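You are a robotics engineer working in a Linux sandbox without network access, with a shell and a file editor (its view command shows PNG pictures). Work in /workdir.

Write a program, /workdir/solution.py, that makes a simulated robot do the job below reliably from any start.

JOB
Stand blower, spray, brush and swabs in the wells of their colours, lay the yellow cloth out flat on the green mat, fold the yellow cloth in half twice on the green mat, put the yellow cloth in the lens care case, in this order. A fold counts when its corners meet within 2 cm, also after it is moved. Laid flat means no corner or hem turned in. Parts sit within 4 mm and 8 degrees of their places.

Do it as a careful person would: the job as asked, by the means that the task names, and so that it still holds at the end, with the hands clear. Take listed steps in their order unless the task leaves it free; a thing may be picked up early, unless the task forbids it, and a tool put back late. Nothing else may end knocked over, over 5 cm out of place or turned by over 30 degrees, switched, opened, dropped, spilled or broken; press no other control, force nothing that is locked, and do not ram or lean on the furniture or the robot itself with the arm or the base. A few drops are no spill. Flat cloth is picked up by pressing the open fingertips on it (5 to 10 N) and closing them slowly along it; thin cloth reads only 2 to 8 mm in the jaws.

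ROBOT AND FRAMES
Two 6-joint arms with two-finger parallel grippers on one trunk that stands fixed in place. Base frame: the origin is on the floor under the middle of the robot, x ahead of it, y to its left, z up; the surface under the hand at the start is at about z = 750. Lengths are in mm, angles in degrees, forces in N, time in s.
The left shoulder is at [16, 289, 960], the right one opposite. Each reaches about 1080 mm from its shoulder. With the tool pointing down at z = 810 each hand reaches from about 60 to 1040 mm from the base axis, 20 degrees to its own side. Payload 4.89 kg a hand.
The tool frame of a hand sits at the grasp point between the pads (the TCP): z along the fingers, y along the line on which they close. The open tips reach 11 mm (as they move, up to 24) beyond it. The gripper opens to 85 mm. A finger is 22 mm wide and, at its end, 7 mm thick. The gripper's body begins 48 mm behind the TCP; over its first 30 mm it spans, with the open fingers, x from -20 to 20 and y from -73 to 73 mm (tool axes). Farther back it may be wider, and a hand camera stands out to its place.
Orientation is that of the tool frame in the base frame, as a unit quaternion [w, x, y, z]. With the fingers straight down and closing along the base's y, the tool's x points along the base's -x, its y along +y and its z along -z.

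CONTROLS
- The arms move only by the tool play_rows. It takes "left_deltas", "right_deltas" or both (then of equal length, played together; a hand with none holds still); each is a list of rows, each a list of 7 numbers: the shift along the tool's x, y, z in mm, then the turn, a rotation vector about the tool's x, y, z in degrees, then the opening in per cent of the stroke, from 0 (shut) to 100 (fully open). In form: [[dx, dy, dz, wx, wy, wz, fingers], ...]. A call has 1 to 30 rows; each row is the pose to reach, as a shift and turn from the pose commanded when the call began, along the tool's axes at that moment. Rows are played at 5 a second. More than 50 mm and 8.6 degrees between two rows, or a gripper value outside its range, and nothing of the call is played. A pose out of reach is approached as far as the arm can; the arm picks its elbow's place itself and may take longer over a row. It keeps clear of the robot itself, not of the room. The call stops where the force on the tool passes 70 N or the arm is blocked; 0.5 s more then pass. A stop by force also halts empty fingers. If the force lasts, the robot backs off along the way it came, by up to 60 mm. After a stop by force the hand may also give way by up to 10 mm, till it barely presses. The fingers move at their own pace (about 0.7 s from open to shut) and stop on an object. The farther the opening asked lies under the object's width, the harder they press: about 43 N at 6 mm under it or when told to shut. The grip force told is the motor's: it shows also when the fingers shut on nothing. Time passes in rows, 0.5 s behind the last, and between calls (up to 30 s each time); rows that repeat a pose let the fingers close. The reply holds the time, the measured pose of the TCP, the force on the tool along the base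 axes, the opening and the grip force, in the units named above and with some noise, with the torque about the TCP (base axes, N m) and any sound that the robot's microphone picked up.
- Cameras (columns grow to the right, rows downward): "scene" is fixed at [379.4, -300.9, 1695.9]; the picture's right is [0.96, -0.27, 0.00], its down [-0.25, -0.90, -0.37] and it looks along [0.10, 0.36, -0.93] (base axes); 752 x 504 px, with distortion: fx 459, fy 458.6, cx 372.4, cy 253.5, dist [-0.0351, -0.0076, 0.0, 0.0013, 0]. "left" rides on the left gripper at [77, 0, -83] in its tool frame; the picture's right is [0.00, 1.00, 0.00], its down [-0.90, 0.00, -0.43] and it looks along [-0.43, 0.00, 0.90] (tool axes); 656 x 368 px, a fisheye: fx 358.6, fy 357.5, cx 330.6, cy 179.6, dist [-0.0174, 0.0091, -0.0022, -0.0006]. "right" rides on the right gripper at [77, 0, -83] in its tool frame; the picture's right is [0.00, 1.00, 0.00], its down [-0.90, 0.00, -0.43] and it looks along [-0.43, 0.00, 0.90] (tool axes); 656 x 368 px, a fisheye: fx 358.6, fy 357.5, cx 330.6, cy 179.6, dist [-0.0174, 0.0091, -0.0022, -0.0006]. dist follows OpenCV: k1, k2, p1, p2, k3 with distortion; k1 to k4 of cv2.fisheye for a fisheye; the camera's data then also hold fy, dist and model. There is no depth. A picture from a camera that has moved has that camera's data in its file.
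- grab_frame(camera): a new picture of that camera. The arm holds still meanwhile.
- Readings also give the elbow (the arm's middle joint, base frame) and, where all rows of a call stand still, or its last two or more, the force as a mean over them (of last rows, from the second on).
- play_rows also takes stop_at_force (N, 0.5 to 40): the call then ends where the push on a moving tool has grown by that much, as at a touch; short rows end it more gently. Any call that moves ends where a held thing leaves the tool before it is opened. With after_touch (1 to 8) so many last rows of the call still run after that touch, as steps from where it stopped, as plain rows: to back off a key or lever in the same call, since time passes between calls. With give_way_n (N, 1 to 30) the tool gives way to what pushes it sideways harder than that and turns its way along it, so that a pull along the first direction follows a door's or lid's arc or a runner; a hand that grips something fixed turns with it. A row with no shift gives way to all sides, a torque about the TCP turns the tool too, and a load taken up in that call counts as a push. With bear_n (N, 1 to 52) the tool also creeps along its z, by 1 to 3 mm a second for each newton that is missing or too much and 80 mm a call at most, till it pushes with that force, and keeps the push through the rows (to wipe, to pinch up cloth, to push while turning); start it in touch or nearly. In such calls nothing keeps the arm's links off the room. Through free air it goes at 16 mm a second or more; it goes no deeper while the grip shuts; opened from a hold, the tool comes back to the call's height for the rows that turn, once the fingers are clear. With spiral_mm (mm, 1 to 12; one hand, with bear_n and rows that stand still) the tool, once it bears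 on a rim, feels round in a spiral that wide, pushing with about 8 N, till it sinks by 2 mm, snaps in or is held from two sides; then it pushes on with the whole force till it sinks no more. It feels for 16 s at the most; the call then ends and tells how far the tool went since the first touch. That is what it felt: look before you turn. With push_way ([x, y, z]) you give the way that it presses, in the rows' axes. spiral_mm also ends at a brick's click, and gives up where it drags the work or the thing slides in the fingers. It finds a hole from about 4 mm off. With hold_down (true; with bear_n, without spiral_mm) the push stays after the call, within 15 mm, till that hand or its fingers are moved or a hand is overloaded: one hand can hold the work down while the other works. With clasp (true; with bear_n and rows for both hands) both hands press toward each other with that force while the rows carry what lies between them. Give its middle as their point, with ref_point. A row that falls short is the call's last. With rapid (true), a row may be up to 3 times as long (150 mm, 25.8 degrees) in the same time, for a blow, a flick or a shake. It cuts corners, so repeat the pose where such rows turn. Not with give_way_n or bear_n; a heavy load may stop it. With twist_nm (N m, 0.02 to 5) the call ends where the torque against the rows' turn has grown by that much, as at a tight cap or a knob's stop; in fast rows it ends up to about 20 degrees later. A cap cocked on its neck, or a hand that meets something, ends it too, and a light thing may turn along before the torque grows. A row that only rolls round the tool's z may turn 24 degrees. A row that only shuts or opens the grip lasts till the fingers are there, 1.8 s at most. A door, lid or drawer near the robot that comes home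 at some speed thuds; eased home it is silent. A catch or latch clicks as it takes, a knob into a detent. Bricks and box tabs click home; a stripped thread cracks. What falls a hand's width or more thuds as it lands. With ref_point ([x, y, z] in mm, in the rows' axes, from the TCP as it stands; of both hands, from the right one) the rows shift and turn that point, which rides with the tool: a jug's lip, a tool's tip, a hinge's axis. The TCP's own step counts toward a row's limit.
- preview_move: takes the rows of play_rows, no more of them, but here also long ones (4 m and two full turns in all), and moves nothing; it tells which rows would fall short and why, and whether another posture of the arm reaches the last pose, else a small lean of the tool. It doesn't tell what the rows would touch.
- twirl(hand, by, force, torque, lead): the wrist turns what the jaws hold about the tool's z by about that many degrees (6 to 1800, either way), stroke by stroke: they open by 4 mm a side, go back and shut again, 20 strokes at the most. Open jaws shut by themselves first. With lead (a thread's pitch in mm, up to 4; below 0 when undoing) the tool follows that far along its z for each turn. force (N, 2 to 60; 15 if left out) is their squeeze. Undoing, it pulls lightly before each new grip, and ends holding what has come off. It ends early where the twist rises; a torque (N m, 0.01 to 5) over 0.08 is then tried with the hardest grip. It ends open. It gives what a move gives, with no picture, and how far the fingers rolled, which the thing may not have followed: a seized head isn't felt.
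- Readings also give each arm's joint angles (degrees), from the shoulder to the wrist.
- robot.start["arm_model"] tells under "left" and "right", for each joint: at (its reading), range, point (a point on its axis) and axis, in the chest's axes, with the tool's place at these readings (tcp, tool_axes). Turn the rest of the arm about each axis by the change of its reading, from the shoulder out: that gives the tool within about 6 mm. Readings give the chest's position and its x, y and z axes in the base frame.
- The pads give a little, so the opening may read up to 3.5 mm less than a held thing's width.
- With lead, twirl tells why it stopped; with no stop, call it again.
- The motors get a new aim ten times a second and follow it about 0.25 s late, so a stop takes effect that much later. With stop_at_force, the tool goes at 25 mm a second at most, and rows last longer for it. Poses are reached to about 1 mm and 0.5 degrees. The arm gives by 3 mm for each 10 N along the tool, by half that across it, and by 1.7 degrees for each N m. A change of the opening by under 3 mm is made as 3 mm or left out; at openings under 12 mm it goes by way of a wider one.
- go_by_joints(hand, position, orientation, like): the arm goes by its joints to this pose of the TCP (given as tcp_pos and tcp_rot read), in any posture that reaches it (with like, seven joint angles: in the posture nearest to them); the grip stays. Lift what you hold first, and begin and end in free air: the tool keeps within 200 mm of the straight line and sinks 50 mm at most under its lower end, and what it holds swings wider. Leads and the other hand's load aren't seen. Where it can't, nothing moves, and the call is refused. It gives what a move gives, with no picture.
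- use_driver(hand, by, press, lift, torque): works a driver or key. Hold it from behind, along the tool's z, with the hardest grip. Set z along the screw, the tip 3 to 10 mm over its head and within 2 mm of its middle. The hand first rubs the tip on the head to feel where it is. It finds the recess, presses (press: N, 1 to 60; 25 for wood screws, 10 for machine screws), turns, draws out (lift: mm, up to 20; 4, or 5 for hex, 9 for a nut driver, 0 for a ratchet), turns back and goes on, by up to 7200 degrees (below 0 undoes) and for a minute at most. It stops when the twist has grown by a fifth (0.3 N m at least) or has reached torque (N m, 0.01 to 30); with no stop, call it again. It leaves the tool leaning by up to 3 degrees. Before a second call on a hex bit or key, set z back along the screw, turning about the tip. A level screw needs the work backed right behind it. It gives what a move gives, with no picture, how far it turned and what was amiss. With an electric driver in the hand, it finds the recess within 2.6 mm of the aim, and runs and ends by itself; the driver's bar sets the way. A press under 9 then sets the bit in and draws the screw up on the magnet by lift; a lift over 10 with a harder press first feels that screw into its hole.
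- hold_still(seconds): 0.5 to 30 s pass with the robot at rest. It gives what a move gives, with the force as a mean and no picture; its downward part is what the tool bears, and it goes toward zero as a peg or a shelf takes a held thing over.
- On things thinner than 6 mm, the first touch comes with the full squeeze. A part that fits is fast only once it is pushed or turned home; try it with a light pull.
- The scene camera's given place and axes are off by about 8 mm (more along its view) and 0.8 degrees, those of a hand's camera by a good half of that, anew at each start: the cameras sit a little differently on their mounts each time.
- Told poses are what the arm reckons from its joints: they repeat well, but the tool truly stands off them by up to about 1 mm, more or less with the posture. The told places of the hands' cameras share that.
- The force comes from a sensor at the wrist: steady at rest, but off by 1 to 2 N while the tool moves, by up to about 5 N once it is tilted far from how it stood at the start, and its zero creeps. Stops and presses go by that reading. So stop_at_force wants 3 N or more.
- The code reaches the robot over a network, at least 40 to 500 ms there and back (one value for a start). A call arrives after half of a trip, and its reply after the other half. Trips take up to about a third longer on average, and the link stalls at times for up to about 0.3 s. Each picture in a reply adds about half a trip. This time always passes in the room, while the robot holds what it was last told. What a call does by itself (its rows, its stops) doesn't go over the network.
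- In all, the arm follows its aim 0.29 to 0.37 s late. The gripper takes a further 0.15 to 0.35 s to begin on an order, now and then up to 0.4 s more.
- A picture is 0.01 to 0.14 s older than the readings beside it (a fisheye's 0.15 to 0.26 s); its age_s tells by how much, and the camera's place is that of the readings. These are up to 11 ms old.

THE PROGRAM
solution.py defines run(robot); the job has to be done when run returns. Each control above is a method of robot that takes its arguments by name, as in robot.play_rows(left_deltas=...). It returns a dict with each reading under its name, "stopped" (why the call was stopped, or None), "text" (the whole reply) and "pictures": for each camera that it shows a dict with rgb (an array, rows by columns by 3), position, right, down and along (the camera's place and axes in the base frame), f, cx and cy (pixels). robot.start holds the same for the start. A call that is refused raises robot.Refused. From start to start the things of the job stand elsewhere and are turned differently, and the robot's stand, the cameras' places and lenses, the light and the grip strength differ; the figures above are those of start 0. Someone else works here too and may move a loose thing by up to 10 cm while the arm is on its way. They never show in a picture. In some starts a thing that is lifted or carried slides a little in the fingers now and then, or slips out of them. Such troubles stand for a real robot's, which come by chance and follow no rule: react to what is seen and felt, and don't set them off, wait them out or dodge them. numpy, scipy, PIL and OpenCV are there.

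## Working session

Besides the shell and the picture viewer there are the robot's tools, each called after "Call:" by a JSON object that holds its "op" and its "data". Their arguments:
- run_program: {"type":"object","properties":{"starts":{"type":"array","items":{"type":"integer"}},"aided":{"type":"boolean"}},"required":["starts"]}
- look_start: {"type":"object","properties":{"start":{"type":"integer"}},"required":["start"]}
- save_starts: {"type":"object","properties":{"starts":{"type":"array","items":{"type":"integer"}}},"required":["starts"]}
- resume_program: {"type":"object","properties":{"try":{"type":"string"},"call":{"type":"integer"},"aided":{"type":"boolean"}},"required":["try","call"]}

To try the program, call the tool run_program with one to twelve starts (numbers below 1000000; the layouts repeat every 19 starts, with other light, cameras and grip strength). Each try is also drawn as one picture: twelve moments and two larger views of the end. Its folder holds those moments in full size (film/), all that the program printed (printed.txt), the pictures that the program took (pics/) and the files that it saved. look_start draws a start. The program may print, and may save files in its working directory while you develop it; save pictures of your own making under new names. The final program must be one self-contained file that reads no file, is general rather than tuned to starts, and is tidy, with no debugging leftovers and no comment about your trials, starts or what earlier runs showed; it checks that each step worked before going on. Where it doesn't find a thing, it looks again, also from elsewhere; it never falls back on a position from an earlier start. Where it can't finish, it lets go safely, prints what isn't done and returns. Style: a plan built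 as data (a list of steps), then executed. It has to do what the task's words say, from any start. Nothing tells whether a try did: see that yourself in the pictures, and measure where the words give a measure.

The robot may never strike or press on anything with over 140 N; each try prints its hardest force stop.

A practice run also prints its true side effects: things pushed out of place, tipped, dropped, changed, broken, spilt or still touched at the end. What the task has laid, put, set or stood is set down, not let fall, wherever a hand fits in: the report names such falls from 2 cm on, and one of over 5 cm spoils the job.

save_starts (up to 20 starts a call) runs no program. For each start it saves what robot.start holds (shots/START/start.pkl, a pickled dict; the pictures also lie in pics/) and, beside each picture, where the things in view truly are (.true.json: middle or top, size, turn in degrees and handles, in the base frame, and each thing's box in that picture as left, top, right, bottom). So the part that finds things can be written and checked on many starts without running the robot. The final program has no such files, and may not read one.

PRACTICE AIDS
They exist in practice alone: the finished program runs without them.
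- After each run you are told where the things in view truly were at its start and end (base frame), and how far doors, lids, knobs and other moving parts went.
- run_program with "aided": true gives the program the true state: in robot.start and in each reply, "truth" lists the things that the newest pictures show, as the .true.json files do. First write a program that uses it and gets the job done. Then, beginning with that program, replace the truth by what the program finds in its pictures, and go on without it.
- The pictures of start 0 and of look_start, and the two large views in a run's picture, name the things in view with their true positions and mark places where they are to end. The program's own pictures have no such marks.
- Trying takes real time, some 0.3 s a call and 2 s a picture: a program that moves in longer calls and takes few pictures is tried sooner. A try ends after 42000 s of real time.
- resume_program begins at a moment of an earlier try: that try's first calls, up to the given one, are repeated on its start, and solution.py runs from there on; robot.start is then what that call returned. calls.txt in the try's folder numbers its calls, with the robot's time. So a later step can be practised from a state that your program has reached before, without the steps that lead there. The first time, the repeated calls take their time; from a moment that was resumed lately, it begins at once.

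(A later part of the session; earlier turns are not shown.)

```bash
cd /workdir; sed -n 288,385p dev/src/50_cloth.py; cat dev/src/30_motion.py
```

```text
    rig.move({hand: [rig.changed(hand, 45)] for hand in HANDS}, step=20)


def is_spread(cloth):
    tips = np.array([c.tip for c in cloth.corners if abs(c.angle - 90) < 28]).reshape(-1, 2)
    return len(tips) >= 3 and cloth.size.min() > 205 and cloth.size.max() < 270 and cloth.area > 0.8 * CLOTH_SIDE ** 2


def is_open(cloth):
    return is_spread(cloth) and cloth.area > 0.92 * CLOTH_SIDE ** 2


def is_square(cloth, tip):
    corner = corner_near(cloth, tip, 22)
    return corner is not None and abs(corner.angle - 90) < 17


def can_smooth(bench, cloth):
    """Whether the cloth lies square and open, with a sound hem and room to draw it on the side away from its ridge."""
    lead = -bench.ridge
    return (is_open(cloth) and abs(cloth.angle - bench.mat.angle) < 25
            and all(is_square(cloth, box_corner(cloth, lead, side)) for side in (-1, 1))
            and norm(corner_of(cloth, lead, 1) - corner_of(cloth, lead, -1)) > CLOTH_SIDE - 12
            and (turned(cloth.outline - bench.mat.middle, -bench.mat.angle)[:, 0] * lead).max() < 131)


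def is_on_mat(bench, cloth):
    return box_distance(cloth.outline, bench.mat.middle, MAT_SIZE, bench.mat.angle).max() < 2


def lay_flat(bench):
    near = bench.cloth.middle if bench.cloth else bench.heap.mean(axis=0) if len(bench.heap) else search_cloth(bench)
    tried, stale, widest, draws = [], 0, 0.0, 0
    for attempt in range(FLAT_ROUNDS):
        bench.mind_time()
        cloth = see_cloth(bench, near)
        to_smooth = draws > 0 and can_smooth(bench, cloth)
        if is_flat(cloth, 0 if to_smooth else np.clip(2 * (attempt - 4), 0, 13)) and is_on_mat(bench, cloth):
            return
        stale, widest = (0, cloth.area) if cloth.area > 1.04 * widest else (stale + 1, widest)
        near = cloth_home(bench)
        own = [corner for xy in bench.own_corners if (corner := corner_near(cloth, xy, 50))]
        cloth = cloth._replace(corners=own or cloth.corners)
        try:
            if in_case(bench, cloth.middle):
                near = hang_out(bench, cloth, attempt)
            elif norm(cloth.outline.mean(axis=0) - near) > 110:
                near = tow(bench, cloth)
            elif to_smooth:
                draws, stale = draws - 1, stale - 1
                smooth(bench, cloth)
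            elif (stale < 3 or is_spread(cloth)) and (hem := best_hem(bench, cloth, tried)):
                _, grips, turn, lay, ends = hem
                tried = tried[-1:] + [ends]
                if pinch(bench.rig, grips):
                    spread(bench, grips, turn, lay)
                    tried, draws = [ends] if is_open(cloth) and abs(turn) < 45 else [], 2
            else:
                near, stale, widest = hang_out(bench, cloth, attempt), 0, 0.0
        except (Slipped, Blocked) as mishap:
            note('MISHAP', mishap)
            give_up_hold(bench)
    raise Trouble('the yellow cloth does not lie flat')


# ---------------------------------------------------------------- folding

def box_corner(cloth, x, y):
    return cloth.middle + turned(cloth.size / 2 * [x, y], cloth.angle)


def corner_of(cloth, x, y):
    """The outline's corner by a corner of its rectangle."""
    corner = corner_near(cloth, box_corner(cloth, x, y), 22)
    return corner.tip if corner else box_corner(cloth, x, y)


def edge_along(cloth, start, way):
    """Where a line from a place inside the cloth crosses its outline."""
    offsets = cloth.outline - start
    ahead = offsets[(offsets @ way > 0) & (np.abs(cross(way, offsets)) < 9)] @ way
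    if not len(ahead):
        raise Spoiled
    return start + way * np.median(ahead)


def is_strip(cloth, allowance=0):
    return ((np.abs(cloth.size - [CLOTH_SIDE / 2, CLOTH_SIDE]) < 14 + allowance).all()
            and cloth.area > (0.88 - allowance / 500) * cloth.size.prod())


def is_packet(cloth, allowance):
    """Corners that miss each other make the twice folded cloth longer or wider than half its side, or less square."""
    return (cloth.size.max() < CLOTH_SIDE / 2 + 12.5 + allowance and cloth.size.min() > CLOTH_SIDE / 2 - 4 - allowance
            and cloth.area > (0.925 - allowance / 200) * cloth.size.prod())


def still_there(bench, grips):


# ---------------------------------------------------------------- the robot

OPEN = 85.0
POINTING_DOWN = Rot.from_matrix(np.diag([-1.0, 1.0, -1.0]))
CAMERA_BACK, CAMERA_UP = 77.0, 83.0
OUTWARD = {'left': 1.0, 'right': -1.0}

# yaw: heading from the camera to the fingers, which close across it; lean: where the fingertips point.
Pose = namedtuple('Pose', 'pos yaw gap lean', defaults=[(0.0, 0.0)])


class Slipped(Exception):
    """What a hand held has left it."""


class Blocked(Exception):
    """A move ended against something."""


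def rotation(pose):
    tilt = Rot.from_rotvec([pose.lean[1], -pose.lean[0], 0], degrees=True)
    return tilt * Rot.from_euler('z', pose.yaw, degrees=True) * POINTING_DOWN


def pose_at(pos, turn, like):
    """A place and a rotation as a pose, with the gap of another and the yaw that is nearest to its own."""
    axis = turn.apply([0, 0, 1])
    lean = axis[:2] / max(norm(axis[:2]), 1e-9) * np.degrees(np.arccos(np.clip(-axis[2], -1, 1)))
    yaw = -np.degrees((rotation(Pose(None, 0.0, 0.0, lean)).inv() * turn).as_rotvec()[2])
    return Pose(pos, wrap(yaw, like.yaw), like.gap, lean)


def between(a, b, share):
    return Pose(*(np.asarray(p, float) + (np.asarray(q, float) - p) * share for p, q in zip(a, b)))


def tip_reach(gap):
    """How far the fingertips stand out beyond the grasp point."""
    return 24 - 13 * (gap / OPEN) ** 2.5


def other(hand):
    return HANDS[1 - HANDS.index(hand)]


class Rig:
    """The two arms and three cameras, moved by poses in the base frame."""

    def __init__(self, robot):
        self.robot = robot
        self.readings = dict(robot.start)
        self.mounts = {}
        chest = np.array(robot.start['chest position'])
        self.shoulder = {hand: chest + robot.start['arm_model'][hand]['point'][0] for hand in HANDS}
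        self.aim = {hand: Pose(None, 0.0, min(self.width(hand), OPEN)) for hand in HANDS}
        for hand in HANDS:
            self.sync(hand)

    def pos(self, hand):
        return np.array(self.readings[hand + '_tcp_pos'], float)

    def force(self, hand):
        return np.array(self.readings[hand + '_contact_force'], float)

    def width(self, hand):
        return self.readings[hand + '_width']

    def sync(self, hand, pressing=0.0):
        """Takes the measured pose as the commanded one; a pressing arm has given way."""
        w, x, y, z = self.readings[hand + '_tcp_rot']
        turn = Rot.from_quat([x, y, z, w])
        self.aim[hand] = pose_at(self.pos(hand) + turn.apply([0, 0, 0.3 * pressing]), turn, self.aim[hand])

    def bearing(self, hand, xy):
        """The heading of the arm when its hand is over a place."""
        way = np.asarray(xy)[:2] - self.shoulder[hand][:2]
        return heading(way) + OUTWARD[hand] * np.degrees(np.arcsin(min(133 / norm(way), 1)))

    def reaches(self, hand, pose, margin=12.0):
        axis = rotation(pose).apply([0, 0, 1])
        wrist = np.asarray(pose.pos) - 242 * axis
        bearing = self.bearing(hand, wrist)
        normal = at(unit(bearing + 90), 0)
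        link = np.cross(axis, normal)
        knuckle = wrist - 100 * link / norm(link) - self.shoulder[hand]
        span = norm(knuckle - normal * (knuckle @ normal))
        return 150 < span < 817 - margin and abs(pose.yaw - bearing) < 165

    def yaws(self, hand, xy, yaw, period=180.0):
        """The equivalent yaws that the wrist can take over a place, the nearest to its present one first."""
        choices = wrap(yaw, 0, period) + period * np.arange(-4, 5)
        return sorted(choices[np.abs(choices - self.bearing(hand, xy)) < 160], key=lambda y: abs(y - self.aim[hand].yaw))

    def move(self, paths, step=45.0, hold=0, **options):
        """Moves hands together through equally many poses each; True if a touch that was asked for ended it."""
        rows = {hand: [self.aim[hand]] for hand in paths}
        for leg in zip(*paths.values()):
            starts = [rows[hand][-1] for hand in paths]
            count = max(max(norm(np.asarray(b.pos) - a.pos) / step,
                            (abs(b.yaw - a.yaw) + norm(np.asarray(b.lean) - a.lean)) / 8.0, 1)
                        for a, b in zip(starts, leg))
            count = int(np.ceil(count))
            for hand, a, b in zip(paths, starts, leg):
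                rows[hand] += [between(a, b, k / count) for k in range(1, count + 1)]
        rows = {hand: poses[1:] + poses[-1:] * hold for hand, poses in rows.items()}
        for _ in range(12):
            left = len(next(iter(rows.values())))
            if not left:
                return False
            size = int(np.ceil(left / np.ceil(left / 30)))
            played = self.play({hand: poses[:size] for hand, poses in rows.items()}, options)
            if played is None:
                return True
            rows = {hand: poses[played:] for hand, poses in rows.items()}
        raise Blocked('the move does not come to its end')

    def deltas(self, rows):
        """Poses for each hand as the robot takes them."""
        deltas = {}
        for hand, poses in rows.items():
            start, back = self.aim[hand].pos, rotation(self.aim[hand]).inv()
            deltas[hand + '_deltas'] = [
                [*back.apply(pose.pos - start).tolist(), *(back * rotation(pose)).as_rotvec(degrees=True).tolist(),
                 float(np.clip(pose.gap / OPEN * 100, 0, 100))] for pose in poses]
        return deltas

    def play(self, rows, options):
        """Plays one call and tells how many of its rows are done; None after a touch that was asked for."""
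        holders = [hand for hand in rows if self.aim[hand].gap < max(7, self.width(hand) - 2)]
        reply = self.robot.play_rows(**self.deltas(rows), **options)
        self.readings.update(reply)
        stopped = reply['stopped']
        for hand, poses in rows.items():
            self.aim[hand] = poses[-1]
            if stopped or 'bear_n' in options or norm(self.pos(hand) - poses[-1].pos) > 8:
                self.sync(hand, 0.0 if stopped else options.get('bear_n', 0.0))
        note('move', stopped, options, *[(hand, self.pos(hand), self.force(hand), self.width(hand)) for hand in rows])
        if not stopped:
            return len(poses)
        if 'left the tool' in stopped:
            pressing = 'bear_n' in options and 'spiral_mm' not in options
            if pressing or all(self.pinches(hand) for hand in holders):     # only some cloth has settled at the jaws
                return int(re.search(r'row (\d+)', stopped)[1]) - 1
            raise Slipped(stopped)
        if 'stop_at_force' in options or 'spiral_mm' in options:
            return None
        raise Blocked(stopped)

    def pinches(self, hand):
        """Whether jaws that are told to shut have something thin between them."""
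        return self.aim[hand].gap < 7 and self.width(hand) > 0.3

    def go(self, hand, *poses, **options):
        return self.move({hand: poses}, **options)

    def changed(self, hand, rise=0.0, **parts):
        """The hand's commanded pose with some parts changed."""
        pose = self.aim[hand]._replace(**parts)
        return pose._replace(pos=pose.pos + np.array([0, 0, rise]))

    def over(self, hand, pose, height):
        """Up to a height, across at that height and down to a pose."""
        now = self.aim[hand]
        top = max(height, pose.pos[2])
        return [now._replace(pos=at(now.pos, max(now.pos[2], height))), pose._replace(pos=at(pose.pos, top)), pose]

    def settle(self, *hands):
        self.move({hand: [self.aim[hand]] for hand in hands}, hold=1)

    def picture(self, camera):
        return self.robot.grab_frame(camera=camera)['pictures'][camera]

    def view(self, camera, pressing=0.0):
        """A new picture; a hand that takes one is at rest, so its pose is read anew."""
        if camera in HANDS:
            self.sync(camera, pressing)
        return View(self.picture(camera), self.mounts.get(camera), self.width(camera) if camera in HANDS else OPEN)


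def camera_over(xy, height, yaw, back=0.0):
    """The pose that has the hand's camera at a height, `back` short of a place."""
    return Pose(at(np.asarray(xy) + unit(yaw) * (CAMERA_BACK - back), height - CAMERA_UP), yaw, OPEN)
```

```bash
cd /workdir; sed -n 1,150p dev/src/40_items.py; grep -n "def \|^class " dev/src/40_items.py dev/src/20_vision.py dev/src/10_camera.py; cat dev/devhooks.py
```

```text
# ---------------------------------------------------------------- the work place

CLEAR_Z = 905.0     # a hand's grasp point at this height passes over everything on the table
ITEM_TRIES = 8
TIME_LIMIT = 1450.0


class Bench:
    """The robot and what is known of the things before it."""

    def __init__(self, robot):
        self.rig = Rig(robot)
        self.mat = None
        self.case = None
        self.case_home = None
        self.case_drift = np.zeros(3)   # how far the case was shifted and turned as the items went in
        self.loose = {}     # item name -> where it stands on the table
        self.stood = []     # the items in their wells
        self.heap = np.zeros((0, 2))
        self.cloth = None
        self.ridge = 0      # which hem of the cloth was held last: 1 the far one, -1 the near one
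        self.own_corners = []   # where the corners of the folded cloth lie
        self.busy = None    # the hand that carries something
        self.leeway = 0.0   # by how much the folded cloth may be larger than a neat one
        self.outlooks = itertools.cycle([(0, 280), (-110, 400), (110, 170)])

    def mind_time(self):
        if self.rig.readings['time_s'] > TIME_LIMIT:
            raise Trouble('it takes too long')

    def on_mat(self, x, y):
        return self.mat.middle + turned([x, y], self.mat.angle)

    def idle_gap(self, hand):
        return self.rig.aim[hand].gap if hand == self.busy else OPEN

    def rest_pose(self, hand):
        return Pose(np.array([340.0, OUTWARD[hand] * 520, 1030.0]), 0.0, self.idle_gap(hand))

    def park(self, *hands):
        rig = self.rig
        away = [hand for hand in hands if norm(rig.aim[hand].pos - self.rest_pose(hand).pos) > 10]
        if away:
            rig.move({hand: rig.over(hand, self.rest_pose(hand), CLEAR_Z) for hand in away})

    def within_reach(self, hand, pose):
        """A pose, drawn toward the shoulder as far as needed."""
        for _ in range(40):
            if self.rig.reaches(hand, pose):
                break
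            pose = pose._replace(pos=pose.pos + at(unit(heading(self.rig.shoulder[hand] - pose.pos)), 0) * 10)
        return pose

    def look(self, hand, pose):
        pose = pose._replace(gap=self.idle_gap(hand))
        self.rig.go(hand, *self.rig.over(hand, pose, CLEAR_Z), hold=2)
        return self.rig.view(hand)

    def look_at(self, hand, xy, height, yaw=0.0):
        """A view with a place in the middle of the part of the picture that the fingers leave free."""
        return self.look(hand, self.within_reach(hand, camera_over(xy, height, yaw, 0.3 * (height - TABLE_Z))))

    def overview(self):
        """Views of the whole work place, from the scene camera and from both hands, each time from elsewhere."""
        ahead, aside = next(self.outlooks)
        self.park(*HANDS)
        return [self.rig.view('scene'), *[self.look_at(hand, self.on_mat(ahead, OUTWARD[hand] * aside), 1150) for hand in HANDS]]


def survey(bench):
    """Finds the mat, measures how the cameras sit, then finds the case, the items and the cloth."""
    rig = bench.rig
    start_views = [View(picture) for picture in rig.robot.start['pictures'].values()]
    bench.park(*HANDS)
    shots = [('scene', rig.picture('scene'))]
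    ahead = np.array([600.0, 0.0])
    mat = find_mat([View(shots[0][1])], ahead, 500) or find_mat(start_views, ahead, 500)
    for hand in HANDS:
        if mat is None:
            mat = find_mat([bench.look_at(hand, ahead + [0, OUTWARD[hand] * 100], 1250)], ahead, 500)
            bench.park(hand)
    if mat is None:
        raise Trouble('the green mat is not in sight')
    bench.mat = mat
    for yaw, height, back in ((80, 1010, 90), (0, 1100, 130), (-80, 1050, 110)):
        rig.move({hand: [camera_over(bench.on_mat(-40, OUTWARD[hand] * 240), height, OUTWARD[hand] * yaw, back)]
                  for hand in HANDS}, hold=2)
        shots += [(hand, rig.picture(hand)) for hand in HANDS]
    rig.mounts, misses = fit_mounts(shots, mat.middle)
    note('mounts', rig.mounts, len(misses), np.median(misses))
    views = [View(picture, rig.mounts[name]) for name, picture in shots]
    bench.mat = find_mat(views, mat.middle, 300) or mat
    bench.case = find_case(views[:1] + views[1::2], bench.on_mat(0, 250), 300)
    if bench.case is None:
        locate_case(bench, 'left')
    take_stock(bench, views[:1] + views[2::2], bench.on_mat(0, -280), 300)


def take_stock(bench, views, near, half):
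    """Notes where the loose items and the cloth are."""
    for item in ITEMS:
        if item not in bench.stood:
            place = find_item(views, item, near, half, exclude=lambda xy: in_case(bench, xy))
            if place is not None:
                bench.loose[item.name] = place
    plan = Plan(views[0], near, half, TABLE_Z + 15, 10.0)
    bench.heap = plan.xy[largest_patch(is_colour(plan.rgb, 'yellow'))]


def in_case(bench, xy):
    return box_distance(xy, bench.case.middle, CASE_SIZE, bench.case.angle) < 8


def locate_case(bench, hand, view=None):
    """Finds the case again: in a given view, then from above, then from everywhere."""
    near = bench.case.middle if bench.case else bench.on_mat(0, 250)
    case = view and find_case([view], near, 130)
    case = case or find_case([bench.look_at(hand, near, 1100)], near, 200)
    case = case or find_case(bench.overview(), bench.on_mat(0, 200), 450)
    if not case:
        raise Trouble('the lens care case is not in sight')
    bench.case = case
    return case


# ---------------------------------------------------------------- standing the items

def obstacles(bench, but=None):
    """Places, radii and top heights of what stands about."""
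    things = [(bench.loose[i.name], i.width / 2, TABLE_Z + item_height(i))
              for i in ITEMS if i.name in bench.loose and i is not but]
    things += [(on_case(bench.case, i.well), i.width / 2, CASE_FLOOR_Z + item_height(i)) for i in bench.stood]
    return things


def hand_clearance(bench, xy, yaw, but=None):
    """The room between a low hand (fingers, knuckles and camera) and the things that stand about."""
    room = [min(box_distance(place, xy, (34, 136), yaw), box_distance(place, xy - unit(yaw) * 70, (50, 40), yaw) + 25) - radius
            for place, radius, _ in obstacles(bench, but)]
    return min(room, default=100.0)


def grasp_yaw(bench, hand, item, place, liked):
    def merit(yaw):
        tips = place + np.outer([-1, 1], unit(yaw + 90)) * (item.width / 2 + 16)
        cloth = min(norm(bench.heap[:, None] - tips).min(initial=30.0), 30)
        return min(hand_clearance(bench, place, yaw, item), 25) + 0.4 * cloth - 0.02 * abs(yaw - liked)
    return max(bench.rig.bearing(hand, place) + np.arange(-140, 141, 10), key=merit)
dev/src/40_items.py:10:class Bench:
dev/src/40_items.py:13:    def __init__(self, robot):
dev/src/40_items.py:29:    def mind_time(self):
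dev/src/40_items.py:33:    def on_mat(self, x, y):
dev/src/40_items.py:36:    def idle_gap(self, hand):
dev/src/40_items.py:39:    def rest_pose(self, hand):
dev/src/40_items.py:42:    def park(self, *hands):
dev/src/40_items.py:48:    def within_reach(self, hand, pose):
dev/src/40_items.py:56:    def look(self, hand, pose):
dev/src/40_items.py:61:    def look_at(self, hand, xy, height, yaw=0.0):
dev/src/40_items.py:65:    def overview(self):
dev/src/40_items.py:72:def survey(bench):
dev/src/40_items.py:101:def take_stock(bench, views, near, half):
dev/src/40_items.py:112:def in_case(bench, xy):
dev/src/40_items.py:116:def locate_case(bench, hand, view=None):
dev/src/40_items.py:130:def obstacles(bench, but=None):
dev/src/40_items.py:138:def hand_clearance(bench, xy, yaw, but=None):
dev/src/40_items.py:145:def grasp_yaw(bench, hand, item, place, liked):
dev/src/40_items.py:146:    def merit(yaw):
dev/src/40_items.py:153:def carry_path(bench, item, start, goal):
dev/src/40_items.py:176:def holds(rig, hand, item):
dev/src/40_items.py:180:def backed(pose, length):
dev/src/40_items.py:185:def seize(bench, hand, item, grip):
dev/src/40_items.py:198:def let_go(bench, hand, item):
dev/src/40_items.py:206:def put_down(bench, hand, item):
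dev/src/40_items.py:212:def set_down(bench, hand, item):
dev/src/40_items.py:221:def room_at(bench, item, xy):
dev/src/40_items.py:228:def mat_places(bench):
dev/src/40_items.py:232:def free_spot(bench, item):
dev/src/40_items.py:238:def nearest_hand(bench, xy):
dev/src/40_items.py:242:def tug_cloth_off(bench, hand, item):
dev/src/40_items.py:262:def pick_item(bench, hand, item, liked_yaw):
dev/src/40_items.py:291:def well_poses(bench, hand, item):
dev/src/40_items.py:303:def lower_into(rig, hand, mouth):
dev/src/40_items.py:305:    def depth():
dev/src/40_items.py:319:def put_in_well(bench, hand, item, allowance):
dev/src/40_items.py:349:def stands_in_well(bench, hand, item):
dev/src/40_items.py:363:def stand_item(bench, item):
dev/src/40_items.py:391:def check_items(bench):
dev/src/40_items.py:405:def clear_hands(bench):
dev/src/40_items.py:418:def sight_item(bench, item, near=None):
dev/src/40_items.py:436:def ground_under(bench, sight):
dev/src/40_items.py:444:def grip_on(bench, item, sight, yaw, lean):
dev/src/40_items.py:453:def erecting(bench, hand, item, sight):
dev/src/40_items.py:468:def finger_rooms(bench, grip):
dev/src/40_items.py:476:def roll_aside(bench, hand, item, sight, way):
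dev/src/40_items.py:488:def fetch(bench, item, sight):
dev/src/40_items.py:517:def set_upright(bench, item):
dev/src/40_items.py:559:def free_table(views, case, near):
dev/src/40_items.py:567:def case_rim(case):
dev/src/40_items.py:571:def in_the_way(mat, case):
dev/src/40_items.py:578:def place_aside(mat, case, views):
dev/src/40_items.py:584:    def cost(shift):
dev/src/40_items.py:593:def slide_case(bench, goal):
dev/src/40_items.py:629:def make_room(bench):
dev/src/40_items.py:644:def case_back(bench):
dev/src/20_vision.py:18:def is_colour(rgb, name):
dev/src/20_vision.py:25:def ramp(x, low, high):
dev/src/20_vision.py:29:def likeness(rgb, name):
dev/src/20_vision.py:49:def largest_patch(mask):
dev/src/20_vision.py:54:def climb(score, start, steps):
dev/src/20_vision.py:63:def grid(*ranges):
dev/src/20_vision.py:75:def find_mat(views, near, half):
dev/src/20_vision.py:110:def item_height(item):
dev/src/20_vision.py:114:def slices(item):
dev/src/20_vision.py:124:def discs(item, eye, foot):
dev/src/20_vision.py:131:def outline(middles, radii):
dev/src/20_vision.py:140:def item_scores(view, item, feet):
dev/src/20_vision.py:161:        def mean_of(image, local, most):
dev/src/20_vision.py:178:def edge_score(view, item, foot):
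dev/src/20_vision.py:190:    def score(shift):
dev/src/20_vision.py:197:def find_item(views, item, near, half, level=TABLE_Z, exclude=None):
dev/src/20_vision.py:199:    def best_of(places):
dev/src/20_vision.py:229:def on_case(case, local):
dev/src/20_vision.py:233:def ridge_score(view, points, normals, z, width):
dev/src/20_vision.py:239:    def score(x):
dev/src/20_vision.py:249:def wall_score(view):
dev/src/20_vision.py:255:def ring_score(view, items):
dev/src/20_vision.py:260:def find_case(views, near, half):
dev/src/20_vision.py:266:    def merged(maps, size):
dev/src/20_vision.py:277:    def shifted(image, local, angle):
dev/src/20_vision.py:294:    def score(x):
dev/src/20_vision.py:308:def find_well(view, case, item, empty):
dev/src/20_vision.py:325:def tilt_of(axis):
dev/src/20_vision.py:329:def swung(axis, by):
dev/src/20_vision.py:335:def hull(pixels):
dev/src/20_vision.py:339:def well_mask(view, item, case, margin):
dev/src/20_vision.py:348:def paint_of(view, item, case, seated=False):
dev/src/20_vision.py:354:def paint_places(views, item, case, near):
dev/src/20_vision.py:367:class Patch:
dev/src/20_vision.py:370:    def __init__(self, view, item, point, case, seated=False):
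dev/src/20_vision.py:383:    def drawing(self, sight):
dev/src/20_vision.py:393:    def overlap(self, sight):
dev/src/20_vision.py:400:    def head_contrast(self, sight):
dev/src/20_vision.py:410:    def pixels(self):
dev/src/20_vision.py:414:def fit_item(views, item, near, case):
dev/src/20_vision.py:424:        def sight(x):
dev/src/20_vision.py:437:def stands_at(view, item, foot, case, tilt):
dev/src/20_vision.py:442:    def sight(x):
dev/src/20_vision.py:450:def slid_by(view, item, foot, case, allowance):
dev/src/20_vision.py:469:def cross(a, b):
dev/src/20_vision.py:473:def area_of(outline):
dev/src/20_vision.py:477:def line_through(points):
dev/src/20_vision.py:484:def meeting(a, b):
dev/src/20_vision.py:488:def yellow_patch(plan):
dev/src/20_vision.py:493:def outline_of(plan, patch):
dev/src/20_vision.py:502:def corners_of(outline, rises):
dev/src/20_vision.py:518:def find_cloth(views, near, level=MAT_Z, whole=True, half=300):
dev/src/20_vision.py:534:def corner_near(cloth, xy, within):
dev/src/20_vision.py:539:def is_flat(cloth, allowance):
dev/src/10_camera.py:22:class Trouble(Exception):
dev/src/10_camera.py:28:def unit(angle):
dev/src/10_camera.py:32:def heading(v):
dev/src/10_camera.py:36:def turned(points, angle):
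dev/src/10_camera.py:41:def wrap(angle, near=0.0, period=360.0):
dev/src/10_camera.py:45:def norm(v):
dev/src/10_camera.py:49:def at(xy, z):
dev/src/10_camera.py:53:def box_corners(middle, size, angle=0.0):
dev/src/10_camera.py:58:def box_distance(points, middle, size, angle=0.0):
dev/src/10_camera.py:66:class View:
dev/src/10_camera.py:69:    def __init__(self, picture, mount=None, gap=85.0):
dev/src/10_camera.py:84:    def pose(self, mount):
dev/src/10_camera.py:88:    def project(self, points):
dev/src/10_camera.py:106:    def rays(self, pixels):
dev/src/10_camera.py:114:    def on_level(self, pixels, z):
dev/src/10_camera.py:117:    def sample(self, image, points):
dev/src/10_camera.py:124:def hit_level(eye, rays, z):
dev/src/10_camera.py:133:class Plan:
dev/src/10_camera.py:136:    def __init__(self, view, middle, half, z, step=1.0):
dev/src/10_camera.py:145:    def place(self, pixels):
dev/src/10_camera.py:148:    def read(self, image, xy):
dev/src/10_camera.py:153:def peak(scores):
dev/src/10_camera.py:164:def common_marks(first, second, middle, search):
dev/src/10_camera.py:195:def fit_mounts(shots, middle):
dev/src/10_camera.py:207:        def gaps(x):


# ---- dev hooks
import os, pickle, time, traceback
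np.set_printoptions(precision=2, suppress=True, linewidth=250, legacy='1.25')
T0 = time.time()
DEV = {'calls': 0, 't': 0, 'log': None, 'truth': None}
def note(*a):
    if DEV['log']: print(f"[{DEV['calls']} {DEV['t']:.1f}|{time.time()-T0:.0f}]", *[round(float(x), 2) if isinstance(x, (float, np.floating)) else x for x in a], file=DEV['log'], flush=True)
class Spy:
    def __init__(s, r): s.r = r; s.start = r.start; s.Refused = r.Refused; DEV['log'] = open('log.txt', 'w'); DEV['truth'] = r.start.get('truth')
    def __getattr__(s, n):
        def f(**k):
            rep = getattr(s.r, n)(**k); DEV['calls'] += 1; DEV['t'] = rep.get('time_s', DEV['t'])
            if 'truth' in rep: DEV['truth'] = rep['truth']
            return rep
        return f
_view = Rig.view
def _spyview(s, camera, *a):
    v = _view(s, camera, *a); note('view', camera)
    pickle.dump({'pic': dict(v.picture), 'mount': s.mounts.get(camera), 'gap': s.width(camera) if camera in HANDS else 85., 'aim': {h: tuple(s.aim[h]) for h in HANDS}, 'truth': DEV['truth']}, open(f"v{DEV['calls']:03d}_{camera}.pkl", 'wb'))
    return v
Rig.view = _spyview
def truth(name, top=False):
    for t in DEV['truth'] or []:
        if t['name'] == name and ('top' in t) == top: return t
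def ct(tag=''):
    t = truth('yellow cloth')
    if t is None: return None
    oc = np.array(t['own_corners']); note('TRUE', tag, oc.astype(int).tolist(), 'open', t['lies_open'], 'top', t['top_z'], 'sides', norm(oc - np.roll(oc, -1, 0)).round().tolist()); return oc
def save_state(b, tag):
    d = {k: v for k, v in b.__dict__.items() if k not in ('rig', 'outlooks')}
    d = {k: (('Spot', tuple(v)) if isinstance(v, Spot) else ('Cloth', tuple(v._replace(corners=[tuple(c) for c in v.corners]))) if isinstance(v, Cloth) else [i.name for i in v] if k == 'stood' else v) for k, v in d.items()}
    pickle.dump({'bench': d, 'mounts': b.rig.mounts, 'aim': {h: tuple(b.rig.aim[h]) for h in HANDS}, 'shoulder': b.rig.shoulder, 'readings': {k: v for k, v in b.rig.readings.items() if k != 'pictures'}}, open(f"state_{tag}.pkl", 'wb')); note('STATE', tag)
def load_state(robot, path):
    d = pickle.load(open(path, 'rb')); r = robot.start
    robot.start = {**d['readings'], **r}
    b = Bench(robot)
    for k, v in d['bench'].items():
        setattr(b, k, Spot(*v[1]) if isinstance(v, tuple) and str(v[0]) == 'Spot' else Cloth(*v[1])._replace(corners=[Corner(*c) for c in v[1][1]]) if isinstance(v, tuple) and str(v[0]) == 'Cloth' else [i for i in ITEMS if i.name in v] if k == 'stood' else v)
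    b.rig.mounts = d['mounts']; b.rig.aim = {h: Pose(*d['aim'][h]) for h in HANDS}
    return b
START = int(os.getcwd().split('start')[-1].split('_')[0]) if 'start' in os.getcwd() else -1
def note_cloth(c):
    oc = ct('seen')
    note('outline', 'area', c.area / CLOTH_SIDE**2, c.middle, c.size, c.angle, [(k.tip.astype(int).tolist(), int(k.angle), round(float(k.rise), 1), -1 if oc is None else int(norm(oc[:, :2] - k.tip).min())) for k in c.corners])
def spy(rig, h):
    aim = rig.aim[h]; rig.view(h); rig.aim[h] = aim
V = dict(tol2=22, flip=3, peer=False, fold2=[dict(start=-1, contact=6, lean=28, force=6, pin=0)] * 4, scoop=[dict(depth=d) for d in (29, 38, 24, 33)])
def peek(b, tag):
    b.rig.view('scene'); return ct(tag)
def gaps(oc):
    if oc is None: return None
    return [int(round(norm(oc[i] - oc[j]))) for i, j in itertools.combinations(range(4), 2)]
def inspect(b, spots, tag, level=MAT_Z):
    """spots: hand -> (xy, yaw)"""
    rig = b.rig
    for h in HANDS:
        if h not in spots: b.park(h)
    for back, height in ((110, 150), (45, 170)):
        rig.move({h: rig.over(h, camera_over(xy, level + height, yaw, back), 850) for h, (xy, yaw) in spots.items()}, hold=2)
        for h in spots: rig.view(h); note('INSPECT', tag, h, xy_list(spots[h][0]))
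def xy_list(p): return [round(float(x), 1) for x in p]

def peer(b, level=MAT_Z):
    if not V['peer']: return
    rig = b.rig; xy = b.own_corners[0]; b.park('left')
    for yaw in (0, 90):
        pose = camera_over(xy, level + 135, yaw, 125)
        if rig.reaches('right', pose): rig.go('right', *rig.over('right', pose, 830), hold=2); rig.view('right'); note('PEER', xy_list(xy), yaw)
```

```bash
cd /workdir; sed -n 66,150p dev/src/10_camera.py; sed -n 462,545p dev/src/20_vision.py; sed -n 388,416p dev/src/40_items.py; sed -n 625,650p dev/src/40_items.py; cat dev/mk.sh; cat /tmp/mk31.py
```

```text
class View:
    """A picture with its camera; `mount` is a small shift and turn of the camera in its own axes."""

    def __init__(self, picture, mount=None, gap=85.0):
        self.picture = picture
        self.rgb = np.ascontiguousarray(picture['rgb'])
        self.fisheye = picture.get('model') == 'fisheye'
        self.dist = np.array(picture.get('dist', np.zeros(5)), float)
        self.focal = np.array([picture['f'], picture.get('fy', picture['f'])])
        self.middle = np.array([picture['cx'], picture['cy']])
        self.told_axes = np.stack([picture[k] for k in ('right', 'down', 'along')], axis=1)
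        self.eye, self.axes = self.pose(np.zeros(6) if mount is None else mount)
        self.clear = np.ones(self.rgb.shape[:2], np.uint8)
        if self.fisheye:
            finger = FINGER_SHUT + (FINGER_OPEN - FINGER_SHUT) * gap / 85
            for side in (1, -1):
                cv2.fillPoly(self.clear, [np.int32(finger * [side, 1] + self.middle)], 0)

    def pose(self, mount):
        turn = Rot.from_rotvec(mount[3:], degrees=True).as_matrix()
        return self.picture['position'] + self.told_axes @ mount[:3], self.told_axes @ turn

    def project(self, points):
        x, y, z = np.moveaxis((np.asarray(points, float) - self.eye) @ self.axes, -1, 0)
        k = self.dist
        if self.fisheye:
            r = np.maximum(np.hypot(x, y), 1e-9)
            t = np.arctan2(r, z)
            gain = t * np.polyval([k[3], k[2], k[1], k[0], 1], t * t) / r
            u, v = x * gain, y * gain
            valid = t < 1.35
        else:
            a, b = x / np.maximum(z, 1), y / np.maximum(z, 1)
            r2 = a * a + b * b
            gain = np.polyval([k[4], k[1], k[0], 1], r2)
            u = a * gain + 2 * k[2] * a * b + k[3] * (r2 + 2 * a * a)
            v = b * gain + k[2] * (r2 + 2 * b * b) + 2 * k[3] * a * b
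            valid = r2 < 1.6
        return np.where(valid[..., None], np.stack([u, v], -1) * self.focal + self.middle, -1000.0)

    def rays(self, pixels):
        """Unit rays through pixels, in the camera's own axes."""
        matrix = np.array([[self.focal[0], 0, self.middle[0]], [0, self.focal[1], self.middle[1]], [0, 0, 1]])
        undo = cv2.fisheye.undistortPoints if self.fisheye else cv2.undistortPoints
        flat = undo(np.asarray(pixels, float).reshape(-1, 1, 2), matrix, self.dist).reshape(-1, 2)
        rays = np.column_stack([flat, np.ones(len(flat))])
        return rays / norm(rays)[:, None]

    def on_level(self, pixels, z):
        return hit_level(self.eye, self.rays(pixels) @ self.axes.T, z)

    def sample(self, image, points):
        uv = self.project(points).astype(np.float32)
        grid = uv.reshape(-1, uv.shape[-2], 2)
        out = cv2.remap(image, grid[..., 0], grid[..., 1], cv2.INTER_LINEAR)
        return out.reshape(uv.shape[:-1] + image.shape[2:])


def hit_level(eye, rays, z):
    return eye[:2] + rays[:, :2] * ((z - eye[2]) / np.minimum(rays[:, 2], -1e-3))[:, None]


# A finger's outline in a hand camera's picture, in pixels from the middle.
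FINGER_OPEN = np.array([[325, 200], [275, 115], [200, 110], [150, 42], [105, 42], [90, 95], [115, 200]])
FINGER_SHUT = np.array([[290, 200], [130, 90], [60, 80], [38, 14], [-4, 14], [-4, 95], [-4, 200]])


class Plan:
    """A view redrawn from above on the level z: rows run along x, columns along y."""

    def __init__(self, view, middle, half, z, step=1.0):
        self.view, self.z, self.step = view, z, step
        self.origin = np.asarray(middle, float)[:2] - half
        count = int(2 * half / step) + 1
        self.xy = self.origin + step * np.stack(np.mgrid[:count, :count], -1)
        uv = view.project(np.dstack([self.xy, np.full((count, count), z)])).astype(np.float32)
        self.rgb = cv2.remap(view.rgb, uv[..., 0], uv[..., 1], cv2.INTER_LINEAR)
        self.seen = cv2.remap(view.clear * 255, uv[..., 0], uv[..., 1], cv2.INTER_LINEAR) > 250

    def place(self, pixels):
        return self.origin + self.step * np.asarray(pixels, float)[..., ::-1]

    def read(self, image, xy):
        index = np.moveaxis((np.asarray(xy, float) - self.origin) / self.step, -1, 0)
        return ndimage.map_coordinates(image, index, order=1, mode='constant')

# inward: heading of the bisector into the cloth; rise: how far two views of it differ, nil where it lies flat.
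Corner = namedtuple('Corner', 'tip inward angle rise index')
# outline: anticlockwise from above; middle, size, angle: the smallest rectangle round it.
Cloth = namedtuple('Cloth', 'outline corners area middle size angle')


def cross(a, b):
    return a[..., 0] * b[..., 1] - a[..., 1] * b[..., 0]


def area_of(outline):
    return cross(outline, np.roll(outline, -1, axis=0)).sum() / 2


def line_through(points):
    """A point and the direction of the best line through points."""
    middle = points.mean(axis=0)
    way = np.linalg.svd(points - middle, full_matrices=False)[2][0]
    return middle, way * np.sign(way @ (points[-1] - points[0]))


def meeting(a, b):
    return a[0] + a[1] * cross(b[0] - a[0], b[1]) / cross(a[1], b[1])


def yellow_patch(plan):
    yellow = ndimage.binary_opening(is_colour(cv2.GaussianBlur(plan.rgb, (0, 0), 0.8), 'yellow'), np.ones((3, 3)))
    return ndimage.binary_fill_holes(largest_patch(yellow & plan.seen))


def outline_of(plan, patch):
    contours, _ = cv2.findContours(patch.astype(np.uint8), cv2.RETR_EXTERNAL, cv2.CHAIN_APPROX_NONE)
    points = ndimage.gaussian_filter1d(plan.place(contours[0][:, 0]), 1.5, axis=0, mode='wrap')
    points = points if area_of(points) > 0 else points[::-1]
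    points = np.vstack([points, points[:1]])
    along = np.concatenate([[0], np.cumsum(norm(np.diff(points, axis=0)))])
    return np.column_stack([np.interp(np.arange(0, along[-1], SPACING), along, c) for c in points.T])


def corners_of(outline, rises):
    """The pointed places of an outline."""
    before, after = outline - np.roll(outline, 9, axis=0), np.roll(outline, -9, axis=0) - outline
    turns = np.degrees(np.arctan2(cross(before, after), (before * after).sum(axis=1)))
    rises = ndimage.uniform_filter1d(rises, 31, mode='wrap')
    corners = []
    for index in np.flatnonzero((turns > 35) & (turns == ndimage.maximum_filter1d(turns, 15, mode='wrap'))):
        one, two = (line_through(outline.take(index + way * np.arange(2, 17), axis=0, mode='wrap')) for way in (1, -1))
        angle = wrap(heading(two[1]) - heading(one[1]), 180)
        if 20 < angle < 150:
            tip = meeting(one, two)
            tip = tip if norm(tip - outline[index]) < 5 else outline[index]
            corners.append(Corner(tip, heading(one[1]) + angle / 2, angle, rises[index], index))
    return corners


def find_cloth(views, near, level=MAT_Z, whole=True, half=300):
    """The cloth as far as the views agree on it; with `whole`, None unless each shows all of it."""
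    plans = [Plan(view, near, half, level + 2) for view in views]
    patches = [yellow_patch(plan) for plan in plans]
    if whole and any((patch & ~ndimage.binary_erosion(plan.seen, iterations=3)).any() for plan, patch in zip(plans, patches)):
        return None
    common = largest_patch(np.all(patches, axis=0))
    if common.sum() < 3000:
        return None
    outline = outline_of(plans[0], common)
    rises = plans[0].read(ndimage.distance_transform_edt(np.any(patches, axis=0)), outline) - 1
    middle, size, angle = cv2.minAreaRect(outline.astype(np.float32))
    size = size[::-1] if abs(wrap(angle, 0, 180)) > 45 else size
    return Cloth(outline, corners_of(outline, rises), common.sum(), np.array(middle), np.array(size), wrap(angle, 0, 90))


def corner_near(cloth, xy, within):
    corners = [c for c in (cloth.corners if cloth else []) if norm(c.tip - xy) < within]
    return min(corners, key=lambda c: norm(c.tip - xy), default=None)


def is_flat(cloth, allowance):
    """Four square corners, a full side apart, round the full area: no corner or hem is turned in."""
    tips = np.array([c.tip for c in cloth.corners if abs(c.angle - 90) < 13 + 1.5 * allowance]).reshape(-1, 2)
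    return (len(tips) == 4 and np.abs(norm(tips - np.roll(tips, 1, axis=0)) - CLOTH_SIDE).max() < 7 + allowance
            and cloth.area > CLOTH_SIDE * (CLOTH_SIDE - 4 - 0.7 * allowance))
    raise Trouble(f'the {item.name} does not stand in its well')


def check_items(bench):
    """Stands again what no longer stands properly in its well."""
    bench.park('right')
    row = on_case(bench.case, (0, -60))
    view = bench.look('left', bench.within_reach('left', camera_over(row, 1080, bench.rig.yaws('left', row, bench.case.angle)[0], 80)))
    case = locate_case(bench, 'left', view)
    for item in list(bench.stood):
        if not stands_at(view, item, at(on_case(case, item.well), CASE_FLOOR_Z), case, 6.5):
            bench.park('right')
            if not stands_in_well(bench, 'left', item):
                bench.stood.remove(item)
                stand_item(bench, item)


def clear_hands(bench):
    """After a mishap: opens the hands where they are and draws them back, up and apart."""
    rig, bench.busy = bench.rig, None
    for hand in HANDS:
        rig.sync(hand)
        for move in (lambda: rig.changed(hand, gap=min(rig.width(hand) + 30, OPEN)), lambda: backed(rig.aim[hand], 40),
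                     lambda: rig.changed(hand, pos=rig.aim[hand].pos + [0, OUTWARD[hand] * 25, 60])):
            with contextlib.suppress(Slipped, Blocked):
                rig.go(hand, move(), step=20, hold=1)


# ---------------------------------------------------------------- fallen items
        rig.go(hand, rig.changed(hand, 40))
    raise Trouble('the case could not be slid')


def make_room(bench):
    """Slides the case off the part of the mat that the cloth needs."""
    bench.park('right')
    view = bench.look_at('left', bench.case.middle + [30, 60], 1150)
    case = locate_case(bench, 'left', view)
    hinders, shift, turn = in_the_way(bench.mat, case) > 15, bench.case_drift[:2], bench.case_drift[2]
    if hinders or norm(shift) > 25 or abs(turn) > 15:
        bench.case_home, bench.case_drift = bench.case_home or Spot(case.middle - shift, case.angle - turn), np.zeros(3)
    if hinders:
        views = [view, bench.look_at('left', case.middle + [60, 140], 1120, -70), bench.rig.view('scene')]
        goal = place_aside(bench.mat, case, views)
        note('shift', goal.middle - case.middle)
        slide_case(bench, goal)


def case_back(bench):
    if bench.case_home is not None:
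        slide_case(bench, bench.case_home)
        bench.case_home = None
#!/bin/bash
cd /workdir/dev; cat src/*.py devhooks.py > lib.py
if [ $# -gt 0 ]; then cat lib.py "$@" > ../solution.py; fi
import sys; sys.argv=['x','176']; sys.path.insert(0,'/workdir/dev')
from mock import *
import shutil
exec(open('/workdir/dev/e31.py').read(), lib.__dict__)
path='/workdir/runs/007_start64/state_room.pkl'
def bench(shapes):
    m=Mock(shapes,pickle.load(open(path,'rb'))['readings']); b=load_state(Spy(m),path); b.rig.mounts={}; return b,m
lib.locate_case=lambda bench,hand,view=None: bench.case
lib.find_case=lambda *a: None
lib.TWO_LAYERS=1.5
def stage(f,shapes,pushes=(),tag=''):
    b,m=bench(shapes); pushes=list(pushes); di=lib.smooth
    def d(*a): di(*a); m.shapes=pushes.pop(0)
    lib.smooth=d
    if f is not lay_flat: see_cloth(b,shapes[0].mean(0))
    f(b); lib.smooth=di; save_state(b,'x'); print('done',f.__name__,round(DEV['t']),end='; '); shutil.copy('log.txt',f'log_{f.__name__}{tag}.txt'); return b
stage(lay_flat,[rec('007_start64/v117'),rec('007_start49/v161'),box_corners([564,2],[232,246],2)],[[box_corners([545,2],[246,246],1)]])
stage(fold_once,[box_corners([545,2],[246,246],1),box_corners([545,6],[128,246],35)])
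stage(fold_again,[box_corners([545,6],[128,246],35),box_corners([520,-4],[126,126],1)])
b,m=bench([0]); tray=on_case(b.case,TRAY_MIDDLE)
b=stage(pack,[box_corners([520,-4],[126,126],1)]+[box_corners(tray,[126,126],b.case.angle)])
hang_out(b,b.cloth,0); print('hang ok')
```

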